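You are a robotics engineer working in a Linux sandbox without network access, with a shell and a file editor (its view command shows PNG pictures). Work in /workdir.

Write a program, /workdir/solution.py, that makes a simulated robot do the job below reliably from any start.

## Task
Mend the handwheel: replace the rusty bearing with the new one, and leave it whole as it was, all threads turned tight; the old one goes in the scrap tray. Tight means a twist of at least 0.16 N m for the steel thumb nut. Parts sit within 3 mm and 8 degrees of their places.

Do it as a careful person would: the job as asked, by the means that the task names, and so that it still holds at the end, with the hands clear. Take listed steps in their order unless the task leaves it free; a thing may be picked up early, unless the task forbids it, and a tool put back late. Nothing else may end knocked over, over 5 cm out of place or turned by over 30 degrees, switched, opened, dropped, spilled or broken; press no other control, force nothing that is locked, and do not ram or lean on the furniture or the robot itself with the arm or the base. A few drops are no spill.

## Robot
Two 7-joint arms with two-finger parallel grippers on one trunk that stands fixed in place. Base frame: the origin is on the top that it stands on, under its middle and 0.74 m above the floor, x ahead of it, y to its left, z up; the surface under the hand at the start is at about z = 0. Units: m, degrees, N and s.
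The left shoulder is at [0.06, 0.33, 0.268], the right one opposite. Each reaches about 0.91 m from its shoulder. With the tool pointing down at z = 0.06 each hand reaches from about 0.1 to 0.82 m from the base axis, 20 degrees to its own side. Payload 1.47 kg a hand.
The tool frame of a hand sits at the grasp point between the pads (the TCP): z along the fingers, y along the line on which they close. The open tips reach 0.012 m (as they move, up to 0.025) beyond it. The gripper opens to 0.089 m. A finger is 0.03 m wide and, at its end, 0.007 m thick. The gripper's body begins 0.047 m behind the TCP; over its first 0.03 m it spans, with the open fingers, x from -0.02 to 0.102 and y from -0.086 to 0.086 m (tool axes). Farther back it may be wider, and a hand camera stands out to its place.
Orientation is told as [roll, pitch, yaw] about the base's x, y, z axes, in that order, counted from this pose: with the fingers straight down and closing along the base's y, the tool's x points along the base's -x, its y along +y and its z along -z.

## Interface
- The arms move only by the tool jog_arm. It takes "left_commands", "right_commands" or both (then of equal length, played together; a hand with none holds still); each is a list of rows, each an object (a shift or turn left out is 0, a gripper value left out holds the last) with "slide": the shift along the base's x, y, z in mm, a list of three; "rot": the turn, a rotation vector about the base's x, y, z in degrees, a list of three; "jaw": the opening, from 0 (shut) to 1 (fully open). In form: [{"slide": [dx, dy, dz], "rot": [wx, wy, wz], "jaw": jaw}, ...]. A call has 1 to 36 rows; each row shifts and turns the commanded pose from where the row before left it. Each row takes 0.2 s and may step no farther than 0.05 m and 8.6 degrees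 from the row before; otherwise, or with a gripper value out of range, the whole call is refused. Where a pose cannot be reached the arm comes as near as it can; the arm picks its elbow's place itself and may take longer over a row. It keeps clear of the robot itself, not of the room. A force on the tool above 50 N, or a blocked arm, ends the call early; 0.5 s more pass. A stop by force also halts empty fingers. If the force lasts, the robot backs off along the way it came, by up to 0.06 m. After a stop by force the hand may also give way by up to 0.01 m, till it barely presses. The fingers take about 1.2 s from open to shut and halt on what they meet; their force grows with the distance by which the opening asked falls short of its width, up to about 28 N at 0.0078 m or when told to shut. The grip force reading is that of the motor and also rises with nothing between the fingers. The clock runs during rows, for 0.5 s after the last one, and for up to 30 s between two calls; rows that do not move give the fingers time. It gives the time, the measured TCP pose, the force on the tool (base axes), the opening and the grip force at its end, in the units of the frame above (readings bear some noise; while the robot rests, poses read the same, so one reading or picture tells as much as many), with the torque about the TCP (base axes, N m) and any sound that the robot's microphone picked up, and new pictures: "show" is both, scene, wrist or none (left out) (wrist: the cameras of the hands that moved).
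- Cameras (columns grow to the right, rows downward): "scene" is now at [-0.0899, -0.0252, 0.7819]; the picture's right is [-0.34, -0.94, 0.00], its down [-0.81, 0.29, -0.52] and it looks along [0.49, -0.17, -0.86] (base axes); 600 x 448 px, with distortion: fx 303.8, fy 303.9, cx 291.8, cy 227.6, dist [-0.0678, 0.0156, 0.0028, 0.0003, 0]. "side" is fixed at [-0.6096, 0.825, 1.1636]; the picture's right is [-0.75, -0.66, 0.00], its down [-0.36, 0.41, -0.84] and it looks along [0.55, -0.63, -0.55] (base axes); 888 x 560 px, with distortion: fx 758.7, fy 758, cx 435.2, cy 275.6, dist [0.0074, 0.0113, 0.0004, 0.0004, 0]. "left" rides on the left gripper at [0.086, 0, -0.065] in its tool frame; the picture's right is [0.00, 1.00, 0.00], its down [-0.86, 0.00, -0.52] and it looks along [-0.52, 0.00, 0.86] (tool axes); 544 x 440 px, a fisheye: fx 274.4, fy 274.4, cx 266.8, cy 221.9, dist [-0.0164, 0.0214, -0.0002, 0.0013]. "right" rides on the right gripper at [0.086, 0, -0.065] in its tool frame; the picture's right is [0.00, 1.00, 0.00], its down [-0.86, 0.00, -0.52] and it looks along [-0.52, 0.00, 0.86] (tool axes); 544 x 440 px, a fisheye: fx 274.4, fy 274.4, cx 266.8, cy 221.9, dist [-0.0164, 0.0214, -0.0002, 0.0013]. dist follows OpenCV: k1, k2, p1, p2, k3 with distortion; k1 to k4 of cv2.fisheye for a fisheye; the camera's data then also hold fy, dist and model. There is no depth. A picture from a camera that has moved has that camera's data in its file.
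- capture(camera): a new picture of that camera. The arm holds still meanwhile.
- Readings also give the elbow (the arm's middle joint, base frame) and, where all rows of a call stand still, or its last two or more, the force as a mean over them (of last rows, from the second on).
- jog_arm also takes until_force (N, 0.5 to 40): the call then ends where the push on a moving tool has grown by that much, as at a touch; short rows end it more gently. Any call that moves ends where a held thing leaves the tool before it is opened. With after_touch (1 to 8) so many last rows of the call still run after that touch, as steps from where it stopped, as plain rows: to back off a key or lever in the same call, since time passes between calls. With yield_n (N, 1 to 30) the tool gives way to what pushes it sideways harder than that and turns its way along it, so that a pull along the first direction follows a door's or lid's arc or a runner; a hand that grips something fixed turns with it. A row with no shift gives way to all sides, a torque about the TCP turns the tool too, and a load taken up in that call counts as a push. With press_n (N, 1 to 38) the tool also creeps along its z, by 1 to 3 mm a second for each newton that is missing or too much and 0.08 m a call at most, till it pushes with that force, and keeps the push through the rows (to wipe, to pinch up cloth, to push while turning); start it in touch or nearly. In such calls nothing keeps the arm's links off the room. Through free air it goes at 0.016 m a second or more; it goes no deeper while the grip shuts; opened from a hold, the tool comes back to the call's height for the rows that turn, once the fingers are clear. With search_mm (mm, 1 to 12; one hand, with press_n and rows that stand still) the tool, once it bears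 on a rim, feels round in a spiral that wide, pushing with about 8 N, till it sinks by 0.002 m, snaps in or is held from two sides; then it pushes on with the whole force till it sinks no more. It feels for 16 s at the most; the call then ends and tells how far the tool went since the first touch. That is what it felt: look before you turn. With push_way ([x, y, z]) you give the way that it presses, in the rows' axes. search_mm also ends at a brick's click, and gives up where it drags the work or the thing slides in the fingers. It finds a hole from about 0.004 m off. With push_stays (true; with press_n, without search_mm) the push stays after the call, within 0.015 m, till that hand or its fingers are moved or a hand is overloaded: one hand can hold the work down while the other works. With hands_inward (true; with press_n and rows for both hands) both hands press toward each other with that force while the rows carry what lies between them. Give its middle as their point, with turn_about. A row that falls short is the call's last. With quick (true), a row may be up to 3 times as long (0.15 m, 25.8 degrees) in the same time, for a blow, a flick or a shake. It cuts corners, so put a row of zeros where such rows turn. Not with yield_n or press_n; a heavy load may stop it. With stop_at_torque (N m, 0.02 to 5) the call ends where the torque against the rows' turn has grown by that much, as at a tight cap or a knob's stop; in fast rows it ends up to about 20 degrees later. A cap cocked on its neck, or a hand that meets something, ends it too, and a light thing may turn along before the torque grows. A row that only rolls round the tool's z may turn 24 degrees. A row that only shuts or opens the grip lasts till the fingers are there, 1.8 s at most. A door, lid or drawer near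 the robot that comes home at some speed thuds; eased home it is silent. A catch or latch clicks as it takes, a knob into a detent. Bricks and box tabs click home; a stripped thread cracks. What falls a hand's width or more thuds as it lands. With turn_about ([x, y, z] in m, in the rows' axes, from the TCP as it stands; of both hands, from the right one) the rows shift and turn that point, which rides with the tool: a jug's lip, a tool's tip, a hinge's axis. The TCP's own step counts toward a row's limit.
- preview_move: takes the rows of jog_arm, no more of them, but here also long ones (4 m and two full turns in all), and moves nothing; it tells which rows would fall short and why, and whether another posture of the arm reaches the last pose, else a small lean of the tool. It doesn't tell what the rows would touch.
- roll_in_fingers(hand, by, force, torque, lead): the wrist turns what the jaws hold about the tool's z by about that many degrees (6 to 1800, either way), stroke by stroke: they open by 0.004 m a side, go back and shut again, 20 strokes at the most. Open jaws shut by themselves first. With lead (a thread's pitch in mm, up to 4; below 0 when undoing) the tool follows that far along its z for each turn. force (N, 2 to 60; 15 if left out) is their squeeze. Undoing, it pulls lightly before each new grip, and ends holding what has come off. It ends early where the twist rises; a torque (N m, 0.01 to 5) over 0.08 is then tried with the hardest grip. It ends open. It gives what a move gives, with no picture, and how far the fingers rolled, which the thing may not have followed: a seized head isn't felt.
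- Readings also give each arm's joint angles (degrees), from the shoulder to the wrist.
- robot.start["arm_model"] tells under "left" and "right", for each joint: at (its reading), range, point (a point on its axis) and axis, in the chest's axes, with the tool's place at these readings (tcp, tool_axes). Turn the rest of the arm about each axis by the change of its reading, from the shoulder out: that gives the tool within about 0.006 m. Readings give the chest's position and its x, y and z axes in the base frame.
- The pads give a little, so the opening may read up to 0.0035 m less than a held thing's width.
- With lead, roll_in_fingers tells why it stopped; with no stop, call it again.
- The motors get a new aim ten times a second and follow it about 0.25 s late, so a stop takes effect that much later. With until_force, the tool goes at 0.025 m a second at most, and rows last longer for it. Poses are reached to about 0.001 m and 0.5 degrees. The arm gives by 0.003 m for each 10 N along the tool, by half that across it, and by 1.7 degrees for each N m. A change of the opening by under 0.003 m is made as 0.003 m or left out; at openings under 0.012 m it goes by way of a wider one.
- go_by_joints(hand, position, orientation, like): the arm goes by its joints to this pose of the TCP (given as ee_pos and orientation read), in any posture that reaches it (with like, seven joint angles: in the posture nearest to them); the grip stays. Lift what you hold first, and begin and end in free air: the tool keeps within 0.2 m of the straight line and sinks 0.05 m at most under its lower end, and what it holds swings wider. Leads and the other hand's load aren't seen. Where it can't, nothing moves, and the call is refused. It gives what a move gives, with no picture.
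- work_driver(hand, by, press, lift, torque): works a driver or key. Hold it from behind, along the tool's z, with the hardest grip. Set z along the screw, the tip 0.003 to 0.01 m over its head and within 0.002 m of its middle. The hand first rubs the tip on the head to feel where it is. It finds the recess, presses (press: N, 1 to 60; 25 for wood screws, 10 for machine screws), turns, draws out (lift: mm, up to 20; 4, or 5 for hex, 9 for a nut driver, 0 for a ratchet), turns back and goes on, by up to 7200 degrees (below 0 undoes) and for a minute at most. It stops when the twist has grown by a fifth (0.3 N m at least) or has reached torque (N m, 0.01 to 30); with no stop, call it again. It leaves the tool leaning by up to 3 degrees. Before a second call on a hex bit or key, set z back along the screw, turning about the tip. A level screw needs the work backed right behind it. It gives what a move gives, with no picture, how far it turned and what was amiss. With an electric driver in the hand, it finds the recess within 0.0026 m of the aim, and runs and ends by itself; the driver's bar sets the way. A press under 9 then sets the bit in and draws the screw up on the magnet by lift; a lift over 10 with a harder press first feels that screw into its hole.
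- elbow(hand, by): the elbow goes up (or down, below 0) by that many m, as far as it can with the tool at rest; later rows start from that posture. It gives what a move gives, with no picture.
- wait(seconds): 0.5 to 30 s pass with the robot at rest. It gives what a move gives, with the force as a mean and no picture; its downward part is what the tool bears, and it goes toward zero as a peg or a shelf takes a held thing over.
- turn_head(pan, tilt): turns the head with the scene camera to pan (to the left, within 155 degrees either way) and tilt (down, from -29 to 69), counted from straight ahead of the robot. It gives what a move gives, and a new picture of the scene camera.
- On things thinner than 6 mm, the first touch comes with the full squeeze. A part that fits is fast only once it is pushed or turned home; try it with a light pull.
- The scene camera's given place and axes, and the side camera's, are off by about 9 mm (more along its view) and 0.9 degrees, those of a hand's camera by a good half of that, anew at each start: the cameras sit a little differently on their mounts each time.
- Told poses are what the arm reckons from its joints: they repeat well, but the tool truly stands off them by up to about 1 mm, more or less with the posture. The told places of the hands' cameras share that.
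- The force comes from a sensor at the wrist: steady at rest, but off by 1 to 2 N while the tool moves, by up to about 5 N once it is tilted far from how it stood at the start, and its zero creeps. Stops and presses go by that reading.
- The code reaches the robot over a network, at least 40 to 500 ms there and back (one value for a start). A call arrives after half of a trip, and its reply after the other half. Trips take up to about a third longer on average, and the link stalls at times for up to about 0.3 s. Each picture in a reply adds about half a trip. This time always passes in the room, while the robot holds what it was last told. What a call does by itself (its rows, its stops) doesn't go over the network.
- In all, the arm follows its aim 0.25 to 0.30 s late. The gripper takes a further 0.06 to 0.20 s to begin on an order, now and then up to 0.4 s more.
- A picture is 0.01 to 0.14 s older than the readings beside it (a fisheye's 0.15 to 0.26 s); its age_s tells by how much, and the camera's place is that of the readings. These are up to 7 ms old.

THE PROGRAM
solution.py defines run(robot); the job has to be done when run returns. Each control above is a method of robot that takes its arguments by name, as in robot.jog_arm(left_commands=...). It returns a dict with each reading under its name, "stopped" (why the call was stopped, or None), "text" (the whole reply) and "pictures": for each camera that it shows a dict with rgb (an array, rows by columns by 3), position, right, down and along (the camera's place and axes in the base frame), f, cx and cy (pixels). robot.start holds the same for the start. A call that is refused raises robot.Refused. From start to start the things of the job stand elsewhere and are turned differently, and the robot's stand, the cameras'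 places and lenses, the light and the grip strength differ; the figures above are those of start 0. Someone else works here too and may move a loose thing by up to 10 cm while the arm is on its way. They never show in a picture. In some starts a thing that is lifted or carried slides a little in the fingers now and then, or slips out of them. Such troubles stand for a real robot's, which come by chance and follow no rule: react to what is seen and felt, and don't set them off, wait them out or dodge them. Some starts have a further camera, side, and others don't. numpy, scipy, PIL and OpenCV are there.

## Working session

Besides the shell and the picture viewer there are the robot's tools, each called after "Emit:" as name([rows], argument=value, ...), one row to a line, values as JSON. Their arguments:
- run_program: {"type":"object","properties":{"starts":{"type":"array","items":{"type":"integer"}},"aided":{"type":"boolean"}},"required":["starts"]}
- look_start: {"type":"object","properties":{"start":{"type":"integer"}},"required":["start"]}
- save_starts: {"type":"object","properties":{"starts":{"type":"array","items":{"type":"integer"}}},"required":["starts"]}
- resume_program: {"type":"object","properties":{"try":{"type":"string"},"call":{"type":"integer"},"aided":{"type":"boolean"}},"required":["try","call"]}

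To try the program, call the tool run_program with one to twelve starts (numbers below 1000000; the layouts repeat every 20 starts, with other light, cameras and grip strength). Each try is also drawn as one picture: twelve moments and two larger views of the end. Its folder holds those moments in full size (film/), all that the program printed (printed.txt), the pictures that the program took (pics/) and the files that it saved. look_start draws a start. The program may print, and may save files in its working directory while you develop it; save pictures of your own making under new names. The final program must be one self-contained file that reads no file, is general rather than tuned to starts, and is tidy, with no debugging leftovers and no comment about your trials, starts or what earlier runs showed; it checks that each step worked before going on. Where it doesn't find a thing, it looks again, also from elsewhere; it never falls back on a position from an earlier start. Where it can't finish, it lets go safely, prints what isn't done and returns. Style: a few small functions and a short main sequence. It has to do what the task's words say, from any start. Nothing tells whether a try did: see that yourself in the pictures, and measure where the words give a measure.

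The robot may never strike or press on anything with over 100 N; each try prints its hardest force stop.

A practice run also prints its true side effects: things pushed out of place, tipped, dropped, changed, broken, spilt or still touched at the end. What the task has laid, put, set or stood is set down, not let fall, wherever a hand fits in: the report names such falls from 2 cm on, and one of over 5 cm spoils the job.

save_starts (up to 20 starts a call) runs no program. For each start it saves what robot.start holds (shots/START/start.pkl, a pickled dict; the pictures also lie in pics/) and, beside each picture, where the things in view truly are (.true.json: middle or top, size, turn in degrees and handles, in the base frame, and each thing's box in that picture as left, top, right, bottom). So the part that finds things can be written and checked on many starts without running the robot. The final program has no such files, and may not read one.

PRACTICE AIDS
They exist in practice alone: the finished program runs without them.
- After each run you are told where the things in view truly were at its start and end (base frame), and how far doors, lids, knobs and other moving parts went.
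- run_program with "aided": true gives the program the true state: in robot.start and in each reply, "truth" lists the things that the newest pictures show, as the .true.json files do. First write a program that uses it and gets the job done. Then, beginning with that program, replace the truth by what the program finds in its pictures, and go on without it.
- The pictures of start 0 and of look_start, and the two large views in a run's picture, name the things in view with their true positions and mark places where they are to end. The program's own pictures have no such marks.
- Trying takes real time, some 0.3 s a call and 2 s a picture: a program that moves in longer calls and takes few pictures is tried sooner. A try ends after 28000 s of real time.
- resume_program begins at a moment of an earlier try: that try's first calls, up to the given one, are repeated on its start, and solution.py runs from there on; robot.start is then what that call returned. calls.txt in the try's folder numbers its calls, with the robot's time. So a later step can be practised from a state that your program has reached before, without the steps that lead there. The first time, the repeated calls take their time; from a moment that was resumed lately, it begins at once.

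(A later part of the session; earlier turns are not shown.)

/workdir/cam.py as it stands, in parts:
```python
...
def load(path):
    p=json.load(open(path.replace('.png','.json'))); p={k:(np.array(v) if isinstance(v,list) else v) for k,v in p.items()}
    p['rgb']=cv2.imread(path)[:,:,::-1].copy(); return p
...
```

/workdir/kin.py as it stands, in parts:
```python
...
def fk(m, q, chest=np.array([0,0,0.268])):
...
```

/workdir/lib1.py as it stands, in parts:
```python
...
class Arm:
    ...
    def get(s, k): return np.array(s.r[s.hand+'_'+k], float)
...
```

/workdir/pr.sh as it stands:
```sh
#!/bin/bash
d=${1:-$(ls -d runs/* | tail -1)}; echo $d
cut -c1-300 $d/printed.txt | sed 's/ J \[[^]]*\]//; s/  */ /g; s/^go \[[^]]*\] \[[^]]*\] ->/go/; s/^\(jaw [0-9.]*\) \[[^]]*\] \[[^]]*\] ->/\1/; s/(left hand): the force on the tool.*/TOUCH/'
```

```bash
cd /workdir && ./pr.sh | sed 's/\[[^]]*\] \[[^]]*\] ->//' | cut -c1-420
```

```text
runs/009_start16
go [0.2733 0.0738 0.2099] [ -0.2 22.9 150. ] F [-0.1 -0.2 0.8] M [0.06 0.02 0.02] gap 0.0 t 282.2 
== test new (2, 0)
go [0.276 0.0745 0.1712] [ -0.1 23. 150. ] F [-0.4 -0.4 0.8] M [ 0.11 -0.01 0.04] gap 0.0 t 283.2 
 new bearing [0.228, -0.106, 0.007] 142.0 0 [0.0, 0.014]
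down  [0.2762 0.0747 0.1602] [ 0.4 23.2 150.2] F [-1. 0. 1.2] M [ 0.07 -0.01 0.02] gap 0.0 t 285.2 stopped in row 6 TOUCH
 over seat 0.07840000000000001
 new bearing [0.228, -0.106, 0.007] 142.0 0 [0.0, 0.014]
search  [0.2726 0.0791 0.1575] [ 0.7 23.5 150.3] F [-1.3 -2.3 8.1] M [-0.04 0.01 -0.02] gap 0.0 t 302.7 
t: 302.7 | left_ee_pos: [0.2726, 0.0791, 0.1575] | left_orientation: [0.7, 23.5, 150.3] | left_force: [-1.3, -2.3, 8.1] | left_mean force: [-1.58, -1.19, 8.45] | left_moment: [-0.04, 0.01, -0.02] | left_finger_gap: 0.0 | left_gripper_force: 22.6 | left_joint angles: [129.8, -95.8, -61.5, 162.6, -87.
 over seat 0.0757
 new bearing [0.228, -0.106, 0.007] 142.0 0 [0.0, 0.014]
down  [0.2723 0.0792 0.1575] [ 0.3 23.6 150.1] F [-1.2 0.3 1.8] M [ 0.07 -0.05 0.04] gap 0.0 t 303.9 stopped in row 3 TOUCH
 over seat 0.0757
 new bearing [0.228, -0.106, 0.007] 142.0 0 [0.0, 0.014]
search  [0.2718 0.0921 0.0896] [ -0.5 24.7 149.9] F [-1.9 2.3 14.9] M [ 0.06 0.08 -0.04] gap 0.0 t 318.4 
t: 318.4 | left_ee_pos: [0.2718, 0.0921, 0.0896] | left_orientation: [-0.5, 24.7, 149.9] | left_force: [-1.9, 2.3, 14.9] | left_mean force: [-1.44, 1.25, 5.73] | left_moment: [0.06, 0.08, -0.04] | left_finger_gap: 0.0 | left_gripper_force: 22.8 | left_joint angles: [119.7, -92.3, -78.1, 169.8, -103.
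 over seat 0.007800000000000001
 new bearing [0.228, -0.106, 0.007] 142.0 0 [0.0, 0.014]
down  [0.2721 0.0918 0.0898] [ -0.8 24.4 149.9] F [-0.7 0.4 2.2] M [0.07 0.02 0.03] gap 0.0 t 319.6 stopped in row 2 TOUCH
 over seat 0.008000000000000007
 new bearing [0.228, -0.106, 0.007] 142.0 0 [0.0, 0.014]
search  [0.2689 0.0999 0.0845] [ -0.9 24.4 150.4] F [-0.5 0. 1.3] M [ 0.05 -0.03 0.03] gap 0.0 t 328.1 stopped in row 3 (left hand): it sank and bears again, or is held from two sides; the comm
t: 328.1 | left_ee_pos: [0.2689, 0.0999, 0.0845] | left_orientation: [-0.9, 24.4, 150.4] | left_force: [-0.5, 0.0, 1.3] | left_mean force: [-2.03, 3.37, 8.53] | left_moment: [0.05, -0.03, 0.03] | left_finger_gap: 0.0 | left_gripper_force: 23.0 | left_joint angles: [117.3, -90.0, -78.5, 171.0, -102.7
 over seat 0.002700000000000008
 new bearing [0.228, -0.106, 0.007] 142.0 0 [0.0, 0.014]
down  [0.2691 0.1 0.0844] [ -0.9 24.3 150.4] F [-0.8 0.3 1.1] M [ 0.04 -0.07 0.03] gap 0.0 t 329.4 stopped in row 3 TOUCH
 over seat 0.002600000000000005
 new bearing [0.228, -0.106, 0.007] 142.0 0 [0.0, 0.014]
search  [0.2682 0.1065 0.0506] [ -1.5 24.9 152.3] F [-0.5 0. 1.9] M [0.09 0.02 0.03] gap 0.0 t 337.3 stopped in row 3 (left hand): it sank and bears again, or is held from two sides; the comm
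t: 337.3 | left_ee_pos: [0.2682, 0.1065, 0.0506] | left_orientation: [-1.5, 24.9, 152.3] | left_force: [-0.5, 0.0, 1.9] | left_mean force: [-1.19, 2.12, 5.78] | left_moment: [0.09, 0.02, 0.03] | left_finger_gap: 0.0 | left_gripper_force: 22.8 | left_joint angles: [116.2, -85.3, -87.6, 172.4, -112.0,
 over seat -0.0312
 new bearing [0.228, -0.106, 0.007] 142.0 0 [0.0, 0.014]
up  [0.2677 0.1067 0.1718] [ -1.4 25. 152.3] F [-0.4 -0.4 1.2] M [0.11 0.02 0.04] gap 0.0 t 339.9 
== test new (0, 0)
go [0.2747 0.074 0.1701] [ -0.3 22.9 150. ] F [-0.3 -0.4 0.9] M [0.09 0.01 0.03] gap 0.0 t 340.9 
 new bearing [0.228, -0.106, 0.007] 142.0 0 [0.0, 0.014]
down  [0.2741 0.0748 0.1592] [ -0.2 22.9 150. ] F [-0.7 -0.2 1. ] M [0.1 0. 0.04] gap 0.0 t 342.7 stopped in row 6 TOUCH
 over seat 0.07740000000000001
 new bearing [0.228, -0.106, 0.007] 142.0 0 [0.0, 0.014]
search  [0.274 0.075 0.1591] [ 0. 23.3 150.1] F [-0.4 -0.7 8.5] M [ 0.07 -0.05 0.04] gap 0.0 t 360.0 
t: 360.0 | left_ee_pos: [0.274, 0.075, 0.1591] | left_orientation: [0.0, 23.3, 150.1] | left_force: [-0.4, -0.7, 8.5] | left_mean force: [-0.49, -0.33, 8.42] | left_moment: [0.07, -0.05, 0.04] | left_finger_gap: 0.0 | left_gripper_force: 22.3 | left_joint angles: [126.5, -85.5, -61.1, 161.5, -84.1, 
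 over seat 0.0773
 new bearing [0.228, -0.106, 0.007] 142.0 0 [0.0, 0.014]
down  [0.2737 0.0748 0.159 ] [ 0. 23.3 150.1] F [-1. -0.7 1.7] M [0.1 0.03 0.04] gap 0.0 t 361.1 stopped in row 2 TOUCH
 over seat 0.0772
 new bearing [0.228, -0.106, 0.007] 142.0 0 [0.0, 0.014]
search  [0.2739 0.0751 0.159 ] [ 0.1 23.2 150.3] F [-0.3 -1.6 9.2] M [0.03 0.02 0.02] gap 0.0 t 378.4 
t: 378.4 | left_ee_pos: [0.2739, 0.0751, 0.159] | left_orientation: [0.1, 23.2, 150.3] | left_force: [-0.3, -1.6, 9.2] | left_mean force: [-0.27, -1.54, 9.07] | left_moment: [0.03, 0.02, 0.02] | left_finger_gap: 0.0 | left_gripper_force: 22.2 | left_joint angles: [126.2, -84.9, -61.1, 161.5, -83.8, 
 over seat 0.0772
 new bearing [0.228, -0.106, 0.007] 142.0 0 [0.0, 0.014]
down  [0.2738 0.0757 0.1589] [ 0.1 23.3 150.3] F [-0.6 -0.6 1.8] M [ 0.07 -0.01 0.03] gap 0.0 t 379.6 stopped in row 2 TOUCH
 over seat 0.07710000000000002
 new bearing [0.228, -0.106, 0.007] 142.0 0 [0.0, 0.014]
search  [0.2715 0.0772 0.1578] [ 0. 23.1 149.8] F [-1.3 2.3 8.4] M [0.1 0.01 0.04] gap 0.0 t 396.9 
t: 396.9 | left_ee_pos: [0.2715, 0.0772, 0.1578] | left_orientation: [0.0, 23.1, 149.8] | left_force: [-1.3, 2.3, 8.4] | left_mean force: [-2.5, 3.53, 8.78] | left_moment: [0.1, 0.01, 0.04] | left_finger_gap: 0.0 | left_gripper_force: 22.4 | left_joint angles: [124.8, -83.5, -60.8, 162.1, -82.9, 88.
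 over seat 0.076
 new bearing [0.228, -0.106, 0.007] 142.0 0 [0.0, 0.014]
down  [0.2712 0.0771 0.1577] [ -0.1 22.9 149.7] F [-0.8 -0.2 1.6] M [0.08 0.09 0.01] gap 0.0 t 397.9 stopped in row 2 TOUCH
 over seat 0.07590000000000001
 new bearing [0.228, -0.106, 0.007] 142.0 0 [0.0, 0.014]
search  [0.2639 0.084 0.1534] [ 0. 23.3 147.7] F [-1.1 -1.8 8.2] M [-0.04 -0.09 0. ] gap 0.0 t 406.8 
t: 406.8 | left_ee_pos: [0.2639, 0.084, 0.1534] | left_orientation: [0.0, 23.3, 147.7] | left_force: [-1.1, -1.8, 8.2] | left_mean force: [-2.86, 0.9, 8.53] | left_moment: [-0.04, -0.09, 0.0] | left_finger_gap: 0.0 | left_gripper_force: 22.7 | left_joint angles: [121.1, -83.4, -60.3, 164.7, -82.3, 8
 over seat 0.07160000000000001
 new bearing [0.228, -0.106, 0.007] 142.0 0 [0.0, 0.014]
jaw 0.054 [0.2639 0.0844 0.1532] [ -0.1 23.2 147.7] F [-0.5 0.1 0.6] M [ 0.02 -0.03 0.01] gap 0.0538 t 408.9 
 new bearing [0.228, -0.106, 0.007] 142.0 0 [0.0, 0.014]
up  [0.2635 0.0846 0.208 ] [ 0. 23.3 147.7] F [-0.4 -0.3 0.3] M [ 0.08 -0.03 0.04] gap 0.0538 t 410.4 
go [0.4027 0.1598 0.2089] [ -0.1 -0.6 180. ] F [-0.4 0.2 -0.3] M [ 0. -0.04 0.01] gap 0.0538 t 412.2 
jaw 0.046 [0.4028 0.1592 0.2091] [ -0.1 -0.6 -180. ] F [-0.1 0. -0.3] M [0.03 0. 0. ] gap 0.0454 t 413.3 
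go [0.4023 0.1589 0.0613] [ -0.2 0. -179.9] F [-0.5 0.1 -0.1] M [ 0. -0.06 0. ] gap 0.0454 t 414.9 
 black collar [0.402, 0.159, 0.006] -90.0 0 [0.0, 0.012]
down  [0.4031 0.1591 0.03 ] [ -0.1 0.1 -179.9] F [-0.2 0.1 -0.2] M [ 0.01 -0.02 0.01] gap 0.0454 t 417.2 
jaw 0.000 [0.4028 0.159 0.0302] [ -0.1 0.1 -179.9] F [-0.2 0.6 -0.3] M [-0.05 -0.03 0.01] gap 0.0301 t 418.6 
 black collar [0.402, 0.159, 0.006] -90.0 0 [0.0, 0.012]
up  [0.4022 0.1598 0.2096] [ -0.1 0.1 -180. ] F [ 0. -0.2 -0.7] M [0.05 0.01 0. ] gap 0.0301 t 421.7 
 black collar [0.401, 0.16, 0.186] -90.0 0 [0.18, 0.192]
go [0.2827 0.0692 0.2095] [ -0.1 0.1 -180. ] F [-0.1 0.2 -0.8] M [0. 0. 0.] gap 0.0301 t 423.4 
== test collar (0, 2)
go [0.2834 0.0719 0.1724] [ 0.3 0. -180. ] F [-0.6 0. -0.7] M [ 0.03 -0.07 0.01] gap 0.0301 t 424.5 
 black collar [0.282, 0.072, 0.148] -90.0 0 [0.142, 0.155]
down  [0.2831 0.0707 0.0942] [ 0.7 0. -179.9] F [-0.5 -3.5 -0.1] M [-0.08 -0.08 0.02] gap 0.0301 t 431.1 stopped in row 28 TOUCH
 over seat 0.0
 black collar [0.282, 0.07, 0.07] -90.0 1 [0.064, 0.076]
up  [0.2828 0.0726 0.1727] [ 0.2 0. -180. ] F [-0.7 0.4 -1. ] M [-0.03 -0.09 -0.01] gap 0.0301 t 432.9 
== test collar (0, 0)
go [0.2828 0.0691 0.1711] [ 0.2 0. -179.9] F [-0.5 0. -0.9] M [ 0.03 -0.06 0.01] gap 0.0301 t 433.8 
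 black collar [0.282, 0.069, 0.147] -90.0 0 [0.141, 0.153]
down  [0.2831 0.0698 0.0941] [ 0.2 0. -180. ] F [-1. 0.2 0.1] M [ 0.03 -0.12 0.01] gap 0.0301 t 440.1 stopped in row 27 TOUCH
 over seat -0.00010000000000000286
 black collar [0.282, 0.07, 0.07] -90.0 0 [0.064, 0.076]
jaw 0.042 [0.2831 0.0698 0.0941] [ 0.2 0. -179.9] F [-0.8 0. -0.5] M [ 0.03 -0.12 0.01] gap 0.0419 t 441.4 
 black collar [0.282, 0.07, 0.07] -90.0 0 [0.064, 0.076]
up  [0.2832 0.0694 0.2103] [ 0.2 0. -180. ] F [-0.4 0.1 -0.4] M [ 0.02 -0.06 0. ] gap 0.0419 t 443.7 
go [ 0.3615 -0.0303 0.2094] [ -0.3 -0.3 180. ] F [-0.8 -0.1 -0.5] M [ 0.03 -0.1 0. ] gap 0.0419 t 445.3 
jaw 0.074 [ 0.3619 -0.03 0.2095] [ -0.2 0. -180. ] F [-0.5 -0.2 -0.6] M [ 0.06 -0.06 0. ] gap 0.0739 t 446.7 
go [ 0.3619 -0.0304 0.0558] [ -0.2 0. 180. ] F [-0.3 0. 0.2] M [ 0.03 -0.03 0. ] gap 0.0739 t 448.5 
 graduated dial [0.363, -0.03, 0.01] -90.0 0 [0.0, 0.02]
down  [ 0.3619 -0.0299 0.0267] [ -0.2 0. -180. ] F [-0.5 0. -0.3] M [ 0.03 -0.07 0. ] gap 0.0739 t 450.8 
jaw 0.000 [ 0.3619 -0.0298 0.0267] [ -0.1 0. -180. ] F [-0.4 -0.3 -0.1] M [ 0.07 -0.08 0.01] gap 0.0579 t 452.8 
 graduated dial [0.363, -0.03, 0.01] -90.0 0 [0.0, 0.02]
up  [ 0.3621 -0.0298 0.2104] [ -0.1 0. -180. ] F [-0.3 0.1 -2. ] M [ 0.02 -0.04 0. ] gap 0.0579 t 456.1 
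 graduated dial [0.363, -0.03, 0.194] -90.0 0 [0.184, 0.204]
go [0.2812 0.0704 0.21 ] [ 0.2 0.2 -180. ] F [-0.3 0.4 -1.9] M [-0.02 -0.04 0. ] gap 0.0579 t 457.8 
== test dial (-2, 0)
go [0.2783 0.0695 0.1689] [ -0.1 -0.4 180. ] F [-0.7 0.2 -2. ] M [ 0.01 -0.1 0. ] gap 0.0579 t 458.8 
 graduated dial [0.279, 0.069, 0.152] -90.0 0 [0.142, 0.162]
down  [0.2802 0.07 0.1363] [ -0.1 0.3 -179.7] F [ 2.6 -0.9 -3.3] M [-0.02 -0.12 0. ] gap 0.0579 t 462.2 stopped in row 13 TOUCH
 over seat 0.033600000000000005
 graduated dial [0.281, 0.07, 0.12] -90.0 0 [0.109, 0.13]
search  [0.2808 0.0702 0.1029] [ -0.2 -0.3 179.8] F [-0.4 0. -2.3] M [-0.02 -0.09 0. ] gap 0.0579 t 467.7 stopped in row 3 (left hand): it sank and bears again, or is held from two sides; the comm
t: 467.7 | left_ee_pos: [0.2808, 0.0702, 0.1029] | left_orientation: [-0.2, -0.3, 179.8] | left_force: [-0.4, 0.0, -2.3] | left_mean force: [2.35, 0.48, 0.85] | left_moment: [-0.02, -0.09, 0.0] | left_finger_gap: 0.0579 | left_gripper_force: 27.5 | left_joint angles: [132.6, -68.7, -77.1, 146.5, -67
 over seat 0.00020000000000000573
 graduated dial [0.282, 0.07, 0.086] -90.0 0 [0.076, 0.096]
up  [0.2811 0.0704 0.1687] [ -0.2 -0.3 179.9] F [-0.6 0. -2.2] M [ 0.03 -0.08 0. ] gap 0.0579 t 469.4 
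== test dial (0, 0)
go [0.2808 0.0704 0.1683] [ -0.2 -0.3 179.9] F [-0.6 0.2 -2.1] M [ 0.01 -0.08 0. ] gap 0.0579 t 470.2 
 graduated dial [0.282, 0.071, 0.152] -90.0 0 [0.142, 0.162]
down  [0.2808 0.0699 0.1026] [ -0.1 0.1 179.9] F [-0.5 0.1 -1.2] M [ 0.02 -0.07 0.01] gap 0.0579 t 475.8 stopped in row 24 TOUCH
 over seat -0.00010000000000000286
 graduated dial [0.282, 0.07, 0.086] -90.0 0 [0.076, 0.096]
jaw 0.070 [0.2808 0.0699 0.1026] [ -0.1 0.1 179.9] F [-0.6 0.1 0. ] M [ 0.03 -0.07 0.01] gap 0.0694 t 477.1 
 graduated dial [0.282, 0.07, 0.086] -90.0 0 [0.076, 0.096]
up  [0.2802 0.0693 0.21 ] [ -0.1 0.1 179.9] F [-0.5 0.2 -0.5] M [ 0. -0.07 0.01] gap 0.0694 t 479.4 
go [0.2744 0.2193 0.21 ] [-0.1 -0.4 0.2] F [-0.4 0. 0.1] M [ 0.04 -0.05 0. ] gap 0.0694 t 484.6 
jaw 0.028 [0.2745 0.2193 0.2099] [ 0. -0.3 0.2] F [-0.3 -0.1 -0.1] M [ 0.05 -0.05 0. ] gap 0.0275 t 486.0 
go [0.2735 0.2194 0.0593] [0.1 0.2 0. ] F [-0.2 0.2 -0.4] M [ 0.01 -0.04 0. ] gap 0.0275 t 487.8 
 red handwheel [0.238, 0.218, 0.034] -90.0 0 [0.0, 0.068]
down  [0.2731 0.2195 0.0304] [0. 0.1 0. ] F [-0.4 0. -0.4] M [ 0.03 -0.06 0. ] gap 0.0275 t 490.1 
jaw 0.000 [0.2729 0.2194 0.0304] [0. 0.2 0. ] F [-0.9 -0.8 -0.2] M [ 0.02 -0.08 0.02] gap 0.0122 t 491.5 
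 red handwheel [0.238, 0.219, 0.034] -90.0 0 [0.0, 0.068]
up  [0.2729 0.2193 0.2109] [0. 0. 0.] F [-0.2 0.4 -3.5] M [-0.03 -0.12 0. ] gap 0.0122 t 494.8 
 red handwheel [0.238, 0.219, 0.215] -90.0 0 [0.18, 0.249]
go [0.3169 0.0703 0.2099] [0.1 0. 0.1] F [-0.7 0.3 -3.7] M [-0.01 -0.19 0. ] gap 0.0122 t 496.7 
== test red (0, 0)
go [0.3157 0.0704 0.1721] [0. 0. 0.] F [-0.6 0.7 -3.4] M [-0.05 -0.17 0. ] gap 0.0122 t 497.7 
 red handwheel [0.281, 0.071, 0.176] -90.0 0 [0.141, 0.21]
down  [0.3161 0.0706 0.1263] [0. 0.1 0. ] F [ 0.8 -0.2 -2.9] M [-0.03 -0.1 0.02] gap 0.0122 t 502.1 stopped in row 17 TOUCH
 over seat -0.00010000000000001674
 red handwheel [0.282, 0.071, 0.13] -90.0 0 [0.096, 0.164]
jaw 0.024 [0.3153 0.0704 0.1262] [0. 0.1 0. ] F [-0.5 0.2 -0.6] M [ 0.01 -0.06 0. ] gap 0.0243 t 503.4 
 red handwheel [0.282, 0.071, 0.13] -90.0 0 [0.096, 0.164]
up  [0.3151 0.0704 0.2106] [-0.1 0.1 0. ] F [-0.7 0. -0.4] M [ 0.04 -0.09 -0.01] gap 0.0243 t 505.3 
go [0.343 0.2818 0.2104] [ 0.1 0.2 119.7] F [-0.5 -0.1 -0.6] M [ 0.05 -0.08 0. ] gap 0.0243 t 509.1 
jaw 0.046 [0.3431 0.2818 0.2103] [ 0.1 0.2 119.7] F [-0.5 -0.1 -0.7] M [ 0.05 -0.07 0. ] gap 0.0464 t 510.3 
go [0.3415 0.2815 0.0552] [ 0.2 -0.2 120.3] F [-0.4 0.1 -0.6] M [ 0.03 -0.04 0. ] gap 0.0464 t 512.1 
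 brass washer [0.342, 0.281, 0.003] -90.0 0 [0.0, 0.005]
down  [0.3418 0.2813 0.0259] [ 0.1 0. 120.3] F [-0.7 0.3 -0.5] M [ 0. -0.09 0.01] gap 0.0464 t 514.4 
jaw 0.000 [0.3416 0.2813 0.0257] [ 0.1 0. 120.3] F [-0.6 0.1 -0.5] M [ 0.02 -0.07 0.01] gap 0.0301 t 515.8 
 brass washer [0.342, 0.281, 0.003] -90.0 0 [0.0, 0.005]
up  [0.3413 0.2814 0.2105] [ 0.1 -0.1 120.3] F [-0.6 0.2 -0.9] M [ 0.01 -0.07 0. ] gap 0.0301 t 519.1 
 brass washer [0.342, 0.281, 0.188] -90.0 0 [0.185, 0.19]
go [0.2813 0.0694 0.2098] [ 0. -0.3 120. ] F [-0.2 0.2 -0.9] M [ 0. -0.03 0. ] gap 0.0301 t 521.4 
== test washer (2, 0)
go [0.2834 0.0709 0.1671] [ -0.2 0.1 120. ] F [-0.3 0. -0.4] M [ 0.03 -0.05 0.01] gap 0.0301 t 522.4 
 brass washer [0.284, 0.071, 0.144] -90.0 0 [0.142, 0.147]
down  [0.2834 0.0705 0.1606] [ -0.2 0.1 119.9] F [-1.5 -0.6 0.1] M [ 0.09 -0.04 0. ] gap 0.0301 t 524.1 stopped in row 5 TOUCH
 over seat 0.012899999999999995
 brass washer [0.284, 0.07, 0.137] -90.0 0 [0.135, 0.14]
search  [0.2824 0.0706 0.1478] [ -0.1 0.4 120. ] F [-0.7 0.7 0.2] M [-0.03 -0.07 0. ] gap 0.0301 t 527.0 stopped in row 3 (left hand): it sank and bears again, or is held from two sides; the comm
t: 527.0 | left_ee_pos: [0.2824, 0.0706, 0.1478] | left_orientation: [-0.1, 0.4, 120.0] | left_force: [-0.7, 0.7, 0.2] | left_mean force: [-1.91, 1.07, 4.0] | left_moment: [-0.03, -0.07, 0.0] | left_finger_gap: 0.0301 | left_gripper_force: 28.4 | left_joint angles: [112.7, -37.8, -60.7, 147.6, -38.6
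 over seat 9.999999999998899e-05
 brass washer [0.283, 0.07, 0.125] -90.0 0 [0.122, 0.127]
up  [0.2823 0.071 0.1678] [ -0.1 0.4 120. ] F [-0.5 0.4 -0.3] M [-0.03 -0.06 -0.01] gap 0.0301 t 528.1 
== test washer (0, 0)
go [0.2814 0.0694 0.1676] [ 0. -0.1 119.9] F [-0.2 0.2 -0.6] M [-0.02 -0.03 -0.02] gap 0.0301 t 528.9 
 brass washer [0.282, 0.069, 0.144] -90.0 1 [0.141, 0.147]
down  [0.2819 0.0697 0.1478] [ 0. 0.1 119.9] F [-1. 0.2 0.3] M [ 0.04 -0.1 0.01] gap 0.0301 t 531.4 stopped in row 8 TOUCH
 over seat 9.999999999998899e-05
 brass washer [0.282, 0.069, 0.125] -90.0 0 [0.122, 0.127]
jaw 0.042 [0.2819 0.0697 0.1478] [ 0. 0.1 119.9] F [-0.8 0. -0.3] M [ 0.04 -0.11 0.01] gap 0.0416 t 532.7 
 brass washer [0.282, 0.069, 0.125] -90.0 0 [0.122, 0.127]
up  [0.2817 0.0699 0.2102] [ -0.1 0.2 119.9] F [-0.3 0. -0.5] M [ 0.03 -0.03 -0.01] gap 0.0416 t 534.4 
go [0.3431 0.2102 0.209 ] [ 0. -0.2 -99.7] F [-0.6 -0.1 -0.8] M [ 0.04 -0.08 0. ] gap 0.0416 t 538.6 
jaw 0.048 [0.3432 0.2102 0.21 ] [ 0.1 -0.2 -100.2] F [-0.7 0.2 -0.5] M [ 0. -0.1 -0.01] gap 0.0477 t 539.6 
go [0.3422 0.2102 0.0613] [ 0. 0. -99.6] F [-0.6 0. -0.7] M [ 0.02 -0.08 0. ] gap 0.0477 t 541.2 
 steel thumb nut [0.342, 0.21, 0.009] -134.0 0 [0.0, 0.017]
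down  [0.3422 0.2102 0.0324] [ 0.2 0. -99.6] F [-0.6 0.5 -0.4] M [-0.04 -0.08 0.01] gap 0.0477 t 543.5 
jaw 0.000 [0.3421 0.2103 0.0324] [ 0.2 0. -99.6] F [-0.4 0.5 0.1] M [ 0. -0.06 0. ] gap 0.032 t 544.9 
 steel thumb nut [0.342, 0.21, 0.009] -134.0 0 [0.0, 0.017]
up  [0.3419 0.2101 0.2099] [ 0.1 0. -99.6] F [-0.5 0.2 -1.5] M [ 0. -0.06 0. ] gap 0.032 t 548.2 
 steel thumb nut [0.342, 0.21, 0.186] -134.0 0 [0.177, 0.195]
go [0.2816 0.0705 0.2093] [ 0.2 0. -100.1] F [-0.3 0. -1.5] M [ 0.02 -0.03 0. ] gap 0.032 t 550.1 
```

```bash
cd /workdir && diff <(cut -c1-120 runs/008_start16/calls.txt | head -190) <(cut -c1-120 runs/009_start16/calls.txt| head -190) | head -60; ls runs/009_start16; grep -n "J \[" runs/008_start16/printed.txt | sed 's/.*->//' | cut -c1-200 | head -20; python - <<'EOF'
import pickle
s=pickle.load(open('shots/16/start.pkl','rb'))
print(s['arm_model']['left'])
EOF
```

```text
157,190c157,190
< 157 244.9 s jog_arm
< 158 245.0 s capture
< 159 247.4 s jog_arm
< 160 249.3 s jog_arm
< 161 250.1 s jog_arm
< 162 250.9 s jog_arm
< 163 251.7 s jog_arm
< 164 251.8 s capture
< 165 253.7 s jog_arm
< 166 253.8 s capture
< 167 254.8 s jog_arm
< 168 254.9 s capture
< 169 259.1 s jog_arm
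< 170 261.3 s jog_arm
< 171 261.4 s capture
< 172 262.8 s jog_arm
< 173 264.6 s jog_arm
< 174 265.4 s jog_arm
< 175 266.2 s jog_arm
< 176 267.0 s jog_arm
< 177 267.9 s jog_arm
< 178 267.9 s capture
< 179 270.1 s jog_arm
< 180 270.2 s capture
< 181 271.6 s jog_arm
< 182 271.7 s capture
< 183 276.2 s jog_arm
< 184 276.2 s capture
< 185 278.3 s jog_arm
< 186 279.3 s jog_arm
< 187 280.1 s jog_arm
< 188 280.9 s jog_arm
< 189 281.7 s jog_arm
< 190 282.5 s jog_arm
---
> 157 243.1 s jog_arm
> 158 243.2 s capture
> 159 244.2 s jog_arm
> 160 245.9 s jog_arm
> 161 246.7 s jog_arm
> 162 247.5 s jog_arm
> 163 248.3 s jog_arm
> 164 248.4 s capture
> 165 249.5 s jog_arm
> 166 249.5 s capture
> 167 251.2 s jog_arm
> 168 251.2 s capture
> 169 255.5 s jog_arm
> 170 257.7 s jog_arm
> 171 257.8 s capture
> 172 258.8 s jog_arm
> 173 260.6 s jog_arm
> 174 261.4 s jog_arm
> 175 262.2 s jog_arm
> 176 263.1 s jog_arm
> 177 263.9 s jog_arm
> 178 263.9 s capture
> 179 266.5 s jog_arm
> 180 266.5 s capture
calls.txt
film
film.png
pics
printed.txt
solution.py
 [0.2735 0.0748 0.2103] [  0.1  22.7 149.6] F [-0.4 -0.3  0.5] M [ 0.07 -0.03  0.03] gap 0.0579 J [ 35.2 -45.3  20.2 163.2   9.4  39.1  15.9] t 234.1 
 [0.2736 0.0746 0.2103] [  0.1  22.7 149.8] F [-0.3 -0.4  0.5] M [ 0.07 -0.01  0.03] gap 0.0579 J [ 35.2 -45.1  20.3 163.1   9.4  39.2  16. ] t 235.3 
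 [0.274  0.0746 0.1078] [ -0.2  22.9 149.7] F [-0.2  0.1  0.6] M [0.   0.02 0.01] gap 0.0579 J [ 30.9 -27.6  28.8 172.2   8.8  12.3  20.7] t 236.7 
 [0.2739 0.0749 0.0824] [  0.   23.6 150.2] F [-0.3 -0.4  0.8] M [0.09 0.01 0.03] gap 0.0579 J [ 24.1 -21.   35.8 173.5   6.    3.1  24.6] t 239.4 stopped in row 8 (left hand): the force on the tool p
 [0.2738 0.0749 0.0822] [ -0.1  23.6 150.2] F [-0.4 -0.4  1.2] M [0.08 0.04 0.04] gap 0.0419 J [ 24.1 -20.9  35.8 173.5   5.9   3.2  24.6] t 241.4 
 [0.2738 0.0755 0.2138] [  0.   23.5 150.2] F [-0.3 -0.3 -0.6] M [0.07 0.   0.03] gap 0.0419 J [ 35.2 -46.3  20.5 163.4   9.1  39.2  16.9] t 244.9 
 [ 0.4428 -0.1212  0.2105] [  -0.1   22.8 -179.9] F [-0.6 -0.1 -0.1] M [ 0.02 -0.01  0.01] gap 0.0419 J [ 15.   21.5  46.4 103.6 -43.2  56.2  81.1] t 247.4 
 [ 0.4413 -0.1196  0.0448] [   0.3   23.1 -179.8] F [-0.5 -0.1 -0.4] M [0.01 0.01 0.  ] gap 0.0419 J [ 24.1  36.2  33.3 108.8 -62.6  41.5  99.2] t 249.3 
 [ 0.4424 -0.1191  0.0453] [ -0.3  23.1 179.5] F [-0.1 -0.1 -0.4] M [0.02 0.04 0.  ] gap 0.0419 J [ 24.1  36.4  33.4 108.5 -62.4  42.   98.3] t 250.1 
 [ 0.4426 -0.1202  0.0448] [   0.2   23.  -179.8] F [-0.1 -0.2 -0.7] M [0.04 0.04 0.01] gap 0.0419 J [ 24.1  36.4  33.3 108.4 -62.5  41.6  98.9] t 250.9 
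 [ 0.4424 -0.12    0.0453] [  -0.3   23.  -180. ] F [ 0.  -0.4 -0.5] M [0.06 0.05 0.02] gap 0.0419 J [ 24.3  36.5  33.4 108.1 -62.1  42.4  98.5] t 251.7 
 [ 0.4426 -0.1203  0.0362] [  -0.3   23.1 -180. ] F [ 0.3 -0.2  0.8] M [0.01 0.01 0.02] gap 0.0419 J [ 25.   37.6  32.5 107.9 -63.3  41.7  99.6] t 253.7 stopped in row 7 (left hand): the force on the 
 [ 0.4426 -0.1202  0.0362] [  -0.3   23.1 -180. ] F [ 0.  -0.2  0.9] M [0.03 0.05 0.01] gap 0.0544 J [ 25.   37.6  32.5 107.9 -63.3  41.7  99.6] t 254.8 
 [ 0.4422 -0.12    0.2108] [  -0.2   23.1 -180. ] F [0.1 0.  0.6] M [0.01 0.05 0.  ] gap 0.0544 J [ 18.3  20.   42.2 104.2 -41.2  55.   80.1] t 259.1 
 [ 0.2205 -0.1015  0.21  ] [  0.   22.8 149.9] F [-0.5 -0.4  0.3] M [ 0.08 -0.03  0.04] gap 0.0544 J [ 23.5 -16.7  49.8 137.9  -4.9  36.4  47.5] t 261.3 
 [ 0.2204 -0.1018  0.2101] [  0.   22.7 149.9] F [-0.1 -0.4  0.7] M [0.09 0.02 0.02] gap 0.0582 J [ 23.5 -16.6  49.8 137.8  -4.9  36.5  47.5] t 262.8 
 [ 0.219  -0.1008  0.0589] [  0.1  23.1 150.1] F [-0.2 -0.2  0.7] M [0.06 0.01 0.02] gap 0.0582 J [ 17.3  17.5  54.  138.8 -70.5  29.8 100.6] t 264.6 
 [ 0.2203 -0.1017  0.0583] [  0.1  23.1 150.1] F [-0.3 -0.2  0.4] M [ 0.06 -0.01  0.02] gap 0.0582 J [ 17.5  17.8  53.8 138.5 -70.6  29.9 100.6] t 265.4 
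 [ 0.2207 -0.101   0.0596] [  0.1  23.2 150.1] F [-0.3 -0.6  0.8] M [0.12 0.   0.04] gap 0.0582 J [ 17.2  17.4  54.  138.7 -70.3  29.7 100.3] t 266.2 
 [ 0.219  -0.1018  0.058 ] [ -0.4  22.9 149.9] F [ 0.  -0.3  1. ] M [0.08 0.05 0.02] gap 0.0582 J [ 17.7  18.   54.  138.3 -69.9  30.6 100.1] t 267.0 
{'at': [52.1, -21.73, -15.22, 118.17, -5.64, 82.88, -141.34], 'range': [[-175.0, 175.0], [-116.0, 118.0], [-175.0, 175.0], [-3.0, 181.0], [-175.0, 175.0], [-95.0, 178.0], [-175.0, 175.0]], 'point': [[0.06, 0.33, 0.0], [0.06, 0.33, 0.0], [-0.0067, 0.4156, 0.2722], [0.0331, 0.387, 0.291], [0.3109, 0.1748, 0.3252], [0.3109, 0.1748, 0.3252], [0.3703, 0.1274, 0.2282]], 'axis': [[0.0, 0.0, -1.0], [0.7891, 0.6143, 0.0], [0.2275, -0.2922, -0.9289], [0.6116, 0.7852, -0.0972], [-0.7754, 0.6192, 0.1236], [0.6241, 0.7814, 0.0003], [-0.0005, 0.0, 1.0]], 'slides': [False, False, False, False, False, False, False], 'tcp': [0.3704, 0.1274, 0.0784], 'tool_axes': [[-1.0, -0.0008, -0.0005], [-0.0008, 1.0, 0.0], [0.0005, 0.0, -1.0]]}
```

View /workdir/runs/009_start16/film.png

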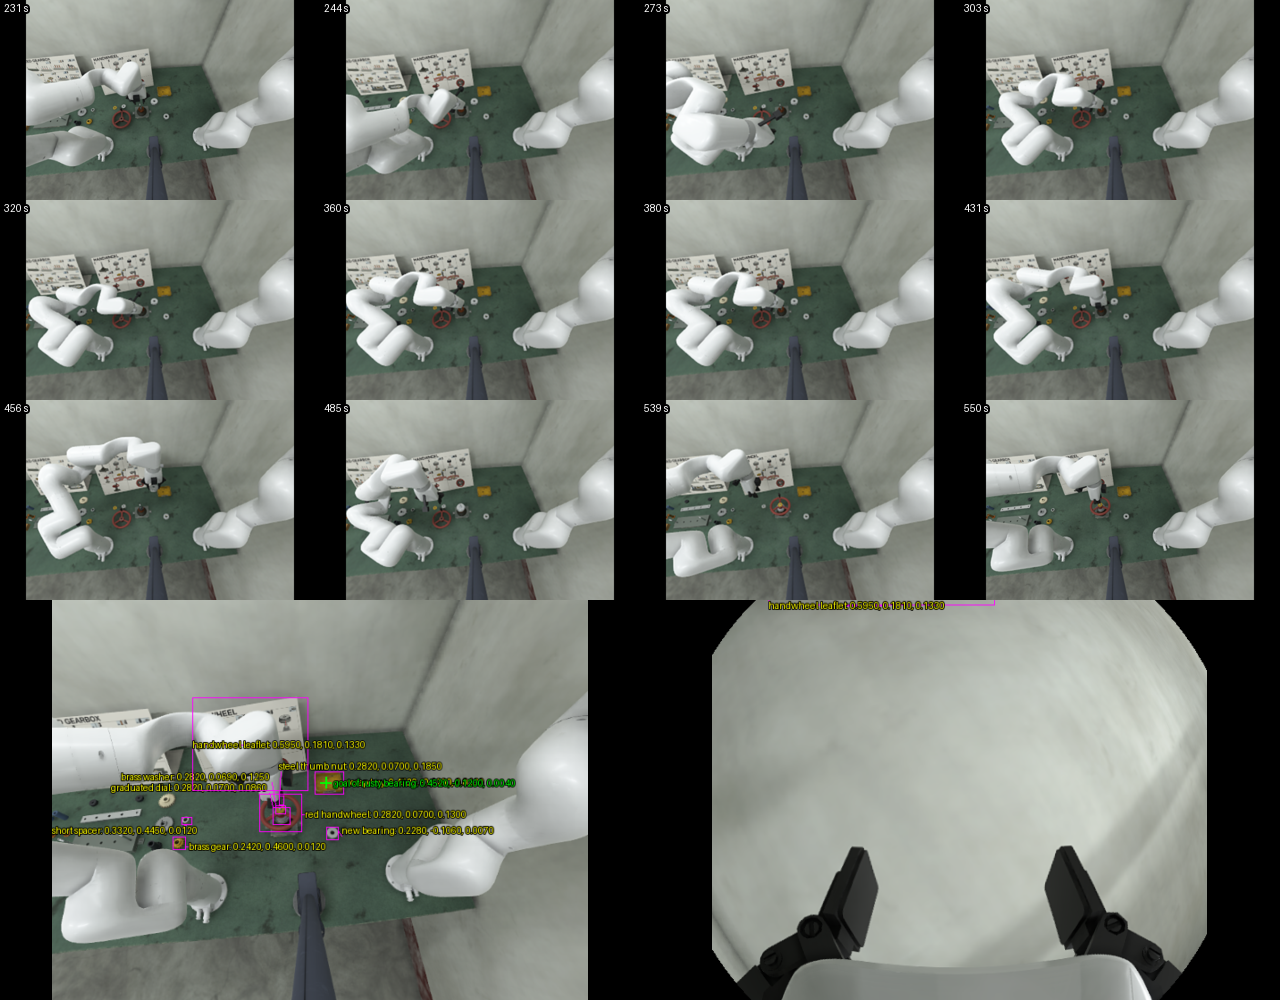

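```bash
cd /workdir && cat kin.py; python - <<'EOF'
import pickle,json,glob,numpy as np
for i in range(20):
    s=pickle.load(open(f'shots/{i}/start.pkl','rb'))
    T={}
    for f in glob.glob(f'shots/{i}/pics/*.true.json'):
        d=json.load(open(f))
        d=d if isinstance(d,list) else d.get('things',d)
        for t in d:
            if 'centre' in t: T[t['name']]=t
    w=np.array(T['red handwheel']['centre'][:2]); 
    b=T.get('new bearing',{}).get('centre'); tr=T.get('scrap tray',{})
    d=w-[0.06,0.33]
    print(i,w,'dist %.3f az %.0f'%(np.hypot(*d),np.degrees(np.arctan2(-d[1],d[0]))),'new',b and b[:2],'tray',tr.get('centre',[0,0])[:2],tr.get('yaw'),'L',s['left_joint angles'],'R',s['right_joint angles'], s['left_ee_pos'])
EOF
```

```text
import numpy as np, pickle
from scipy.spatial.transform import Rotation as Rot
def fk(m, q, chest=np.array([0,0,0.268])):
    R=np.eye(3); t=np.zeros(3); pts=[]; axes=[]
    for p,a,q0,qi in zip(m['point'],m['axis'],m['at'],q):
        p=np.array(p); a=np.array(a); a=a/np.linalg.norm(a)
        pts.append(R@p+t+chest); axes.append(R@a)
        Ri=Rot.from_rotvec(a*np.radians(qi-q0)).as_matrix()
        t=R@(p-Ri@p)+t; R=R@Ri
    return R@np.array(m['tcp'])+t+chest, R@np.array(m['tool_axes']).T, np.array(pts), np.array(axes)
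0 [ 0.282 -0.13 ] dist 0.511 az 64 new [0.209, -0.346] tray [0.452, -0.32] -90.0 L [45.5, -1.0, 10.9, 89.0, 0.2, 91.9, -123.6] R [-63.3, -30.5, 33.0, 108.8, 16.1, 97.1, 148.0] [0.3151, -0.057, 0.4037]
1 [ 0.232 -0.08 ] dist 0.445 az 67 new [0.222, -0.287] tray [0.402, -0.27] -90.0 L [46.0, 0.5, 10.7, 83.7, -0.1, 95.8, -123.3] R [-58.7, -23.0, 21.9, 115.4, 8.5, 86.1, 140.9] [0.3154, -0.057, 0.4253]
2 [0.282 0.07 ] dist 0.342 az 50 new [0.364, -0.016] tray [0.452, -0.12] -90.0 L [53.8, -24.7, -17.2, 119.2, -7.2, 84.5, -141.3] R [52.5, -30.8, -17.5, 117.6, -8.8, 92.0, -142.8] [0.3643, 0.1433, 0.3524]
3 [0.232 0.12 ] dist 0.271 az 51 new [0.267, 0.02] tray [0.171, -0.125] 178.0 L [59.2, -36.9, -21.8, 117.5, -13.0, 97.1, -140.2] R [43.3, -13.7, -5.4, 105.9, -1.3, 88.0, -141.8] [0.3301, 0.211, 0.4026]
4 [0.232 0.12 ] dist 0.271 az 51 new [0.092, -0.037] tray [0.257, -0.097] -146.0 L [69.5, -35.3, -27.4, 113.7, -15.5, 98.2, -135.7] R [47.6, -17.3, -10.2, 119.0, -3.1, 78.0, -141.5] [0.3404, 0.194, 0.4099]
5 [ 0.232 -0.03 ] dist 0.399 az 64 new [0.297, -0.096] tray [0.402, -0.22] -90.0 L [29.1, 9.2, 11.0, 81.2, -1.7, 89.8, -139.9] R [63.6, -41.2, -23.8, 117.0, -15.7, 101.2, -137.8] [0.4628, 0.0066, 0.3785]
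6 [0.282 0.07 ] dist 0.342 az 50 new [0.238, -0.01] tray [0.452, -0.12] -90.0 L [61.6, -32.8, -24.1, 123.5, -12.8, 86.9, -138.4] R [64.3, -29.4, -25.0, 117.1, -12.0, 90.0, -137.8] [0.3496, 0.1762, 0.3511]
7 [0.232 0.12 ] dist 0.271 az 51 new [0.218, -0.161] tray [0.402, -0.07] -90.0 L [49.1, -26.7, -14.3, 119.0, -6.4, 87.0, -143.5] R [55.4, -19.5, -17.0, 115.0, -5.6, 83.8, -140.1] [0.3574, 0.1594, 0.3645]
8 [0.282 0.07 ] dist 0.342 az 50 new [0.357, -0.009] tray [0.452, -0.12] -90.0 L [63.6, -25.2, -24.8, 121.2, -10.4, 81.9, -137.5] R [55.2, -27.6, -18.5, 113.5, -8.6, 93.0, -141.8] [0.3677, 0.1364, 0.3346]
9 [0.282 0.07 ] dist 0.342 az 50 new [0.227, -0.042] tray [0.353, -0.079] 62.0 L [48.5, -25.0, -13.4, 112.5, -5.6, 91.9, -144.0] R [56.5, -22.0, -18.6, 116.0, -7.0, 85.1, -140.1] [0.3583, 0.1576, 0.3968]
10 [0.282 0.07 ] dist 0.342 az 50 new [0.372, 0.028] tray [0.452, -0.12] -90.0 L [48.0, -23.8, -12.9, 109.3, -5.2, 93.9, -144.2] R [56.3, -21.3, -18.0, 110.6, -6.4, 89.7, -140.6] [0.3593, 0.1554, 0.4104]
11 [0.182 0.07 ] dist 0.287 az 65 new [0.282, 0.021] tray [0.251, -0.101] 104.0 L [76.5, -29.9, -32.4, 112.9, -15.5, 92.8, -133.1] R [66.4, -25.5, -25.4, 106.0, -10.7, 97.2, -138.2] [0.3608, 0.1534, 0.3894]
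12 [0.132 0.02 ] dist 0.318 az 77 new [0.037, -0.175] tray [0.302, -0.17] -90.0 L [35.5, 11.1, 6.3, 87.9, -1.2, 81.1, -138.0] R [50.6, -48.0, -17.4, 121.4, -13.2, 104.9, -144.7] [0.4625, -0.0208, 0.3218]
13 [ 0.282 -0.03 ] dist 0.423 az 58 new [0.386, -0.128] tray [0.231, -0.184] -95.0 L [46.4, -11.9, -7.0, 105.4, -1.5, 86.5, -140.3] R [72.3, -46.5, -39.8, 125.2, -27.8, 93.3, -139.3] [0.3847, 0.0735, 0.375]
14 [0.132 0.02 ] dist 0.318 az 77 new [0.129, -0.178] tray [0.302, -0.17] -90.0 L [32.9, 10.4, 8.0, 81.4, -1.5, 88.3, -139.2] R [-60.8, -30.1, 30.2, 122.6, 14.6, 84.1, 144.4] [0.4629, -0.0059, 0.3674]
15 [0.232 0.12 ] dist 0.271 az 51 new [0.339, 0.042] tray [0.22, -0.091] 156.0 L [61.6, -36.7, -24.1, 123.2, -14.1, 91.0, -138.3] R [55.4, -18.1, -16.6, 109.8, -5.1, 87.6, -140.2] [0.3381, 0.1976, 0.3653]
16 [0.282 0.07 ] dist 0.342 az 50 new [0.228, -0.106] tray [0.452, -0.12] -90.0 L [52.1, -21.7, -15.2, 118.2, -5.6, 82.9, -141.3] R [44.2, -34.6, -13.4, 128.3, -7.7, 85.7, -146.3] [0.3703, 0.1277, 0.3464]
17 [0.282 0.07 ] dist 0.342 az 50 new [0.338, -0.041] tray [0.452, -0.12] -90.0 L [63.2, -24.7, -23.8, 114.7, -9.7, 88.2, -138.2] R [58.1, -20.1, -19.3, 103.5, -6.7, 95.7, -140.8] [0.3659, 0.1398, 0.3731]
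18 [ 0.232 -0.13 ] dist 0.491 az 69 new [0.324, -0.06] tray [0.31, -0.261] 102.0 L [43.8, 3.9, 5.3, 100.5, -0.3, 75.6, -131.0] R [-65.2, -19.6, 28.5, 104.4, 9.2, 92.9, 142.4] [0.3886, -0.0456, 0.2999]
19 [0.282 0.07 ] dist 0.342 az 50 new [0.283, -0.035] tray [0.452, -0.12] -90.0 L [49.3, -22.3, -13.6, 105.3, -5.2, 96.5, -143.9] R [56.7, -21.2, -18.6, 117.6, -6.7, 82.6, -139.8] [0.361, 0.1519, 0.427]
```

```bash
cd /workdir && cat > ik.py <<'EOF'
import numpy as np, pickle
from scipy.spatial.transform import Rotation as Rot
from scipy.optimize import least_squares
from kin import fk
m=pickle.load(open('shots/16/start.pkl','rb'))['arm_model']['left']
R0=np.diag([-1.,1,-1])
def Rm(yaw,lean): return Rot.from_euler('xyz',[0,lean,yaw],degrees=True).as_matrix()@R0
def ik(p,R,q0):
    def f(q):
        a,B,_,_=fk(m,q)
        return np.r_[(a-p)*1000,Rot.from_matrix(B@R.T).as_rotvec(degrees=True),q[2]*0.01]
    return least_squares(f,q0).x
if __name__=='__main__':
  np.set_printoptions(precision=0,suppress=True,linewidth=200)
  for d,az in [(0.271,51),(0.342,50),(0.51,64)]:
    S=np.array([0.06+d*np.cos(np.radians(az)),0.33-d*np.sin(np.radians(az)),0.08])
    print('dist',d)
    for sgn in (1,-1):
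      q=ik(S,Rm(180-az,0),np.array([az,0,0,150,0,30,0.]))
      print(' vertical',q)
      for a in (70,90,105,120,135,150):
        q=ik(S,Rm(180-az+sgn*a,0),np.array([az,0,0,150,0,30,sgn*a]))
        for lean in (10,20,28):
            q=ik(S,Rm(180-az+sgn*a,lean),q)
        print('  a',sgn*a,q, fk(m,q)[2][3]*100)
EOF
python ik.py
```

```text
dist 0.271
 vertical [ 51. -24.   0. 168.   0.  36.  -0.]
  a 70 [ 67. -23.  -0. 169. -45.  41. 123.] [ 4. 39. 56.]
  a 90 [ 68. -15.   0. 162. -36.  49. 135.] [ 5. 36. 56.]
  a 105 [ 67. -11.  -0. 157. -30.  54. 143.] [ 6. 33. 57.]
  a 120 [ 65.  -7.   0. 152. -23.  58. 151.] [ 7. 32. 57.]
  a 135 [ 62.  -4.  -0. 148. -17.  61. 158.] [ 7. 30. 56.]
  a 150 [ 59.  -2.   0. 146. -11.  63. 165.] [ 8. 29. 56.]
 vertical [ 51. -24.   0. 168.   0.  36.  -0.]
  a -70 [  35.  -23.   -0.  169.   45.   41. -123.] [ 1. 37. 56.]
  a -90 [  34.  -15.    0.  162.   36.   49. -135.] [ 4. 35. 56.]
  a -105 [  35.  -11.    0.  157.   30.   54. -143.] [ 6. 33. 57.]
  a -120 [  37.   -7.   -0.  152.   23.   58. -151.] [ 7. 32. 57.]
  a -135 [  40.   -4.    0.  148.   17.   61. -158.] [ 8. 31. 56.]
  a -150 [  43.   -2.   -0.  146.   11.   63. -165.] [ 9. 30. 56.]
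dist 0.342
 vertical [ 50.  -9.   0. 154.   0.  34.  -0.]
  a 70 [ 62.  -8.   0. 156. -48.  38. 122.] [ 7. 32. 57.]
  a 90 [ 64.  -3.  -0. 149. -38.  48. 133.] [ 8. 29. 56.]
  a 105 [ 63.   1.   0. 143. -31.  54. 141.] [ 9. 28. 56.]
  a 120 [ 62.   5.   0. 138. -24.  59. 148.] [10. 26. 56.]
  a 135 [ 60.   8.  -0. 134. -18.  63. 156.] [11. 25. 55.]
  a 150 [ 57.  10.   0. 131. -12.  66. 164.] [12. 25. 55.]
 vertical [ 50.  -9.   0. 154.   0.  34.  -0.]
  a -70 [  38.   -8.    0.  156.   48.   39. -122.] [ 7. 32. 57.]
  a -90 [  36.   -3.    0.  149.   38.   48. -133.] [ 9. 31. 56.]
  a -105 [  37.    1.   -0.  143.   31.   54. -141.] [11. 29. 56.]
  a -120 [  38.    5.   -0.  138.   24.   59. -148.] [12. 28. 56.]
  a -135 [  40.    8.    0.  134.   18.   63. -156.] [13. 27. 55.]
  a -150 [  43.   10.    0.  131.   12.   66. -164.] [13. 26. 55.]
dist 0.51
 vertical [ 64.  19.  -0. 118.   0.  42.  -0.]
  a 70 [ 72.  18.   0. 123. -44.  42. 112.] [10. 19. 53.]
  a 90 [ 74.  23.   0. 114. -35.  54. 124.] [11. 17. 52.]
  a 105 [ 74.  27.   0. 107. -29.  62. 132.] [11. 16. 50.]
  a 120 [ 73.  31.   0. 100. -23.  69. 141.] [12. 14. 49.]
  a 135 [ 71.  35.   0.  93. -17.  76. 150.] [13. 13. 48.]
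  a 150 [ 69.  38.  -0.  88. -12.  80. 160.] [14. 12. 47.]
 vertical [ 64.  19.  -0. 118.   0.  42.  -0.]
  a -70 [  56.   18.    0.  123.   44.   42. -112.] [14. 21. 53.]
  a -90 [  54.   23.   -0.  114.   35.   54. -124.] [16. 20. 52.]
  a -105 [  54.   27.   -0.  107.   29.   62. -132.] [17. 18. 50.]
  a -120 [  55.   31.    0.  100.   23.   69. -141.] [17. 17. 49.]
  a -135 [  57.   35.   -0.   93.   17.   76. -150.] [18. 15. 48.]
  a -150 [  59.   38.    0.   88.   12.   80. -160.] [17. 14. 47.]
```

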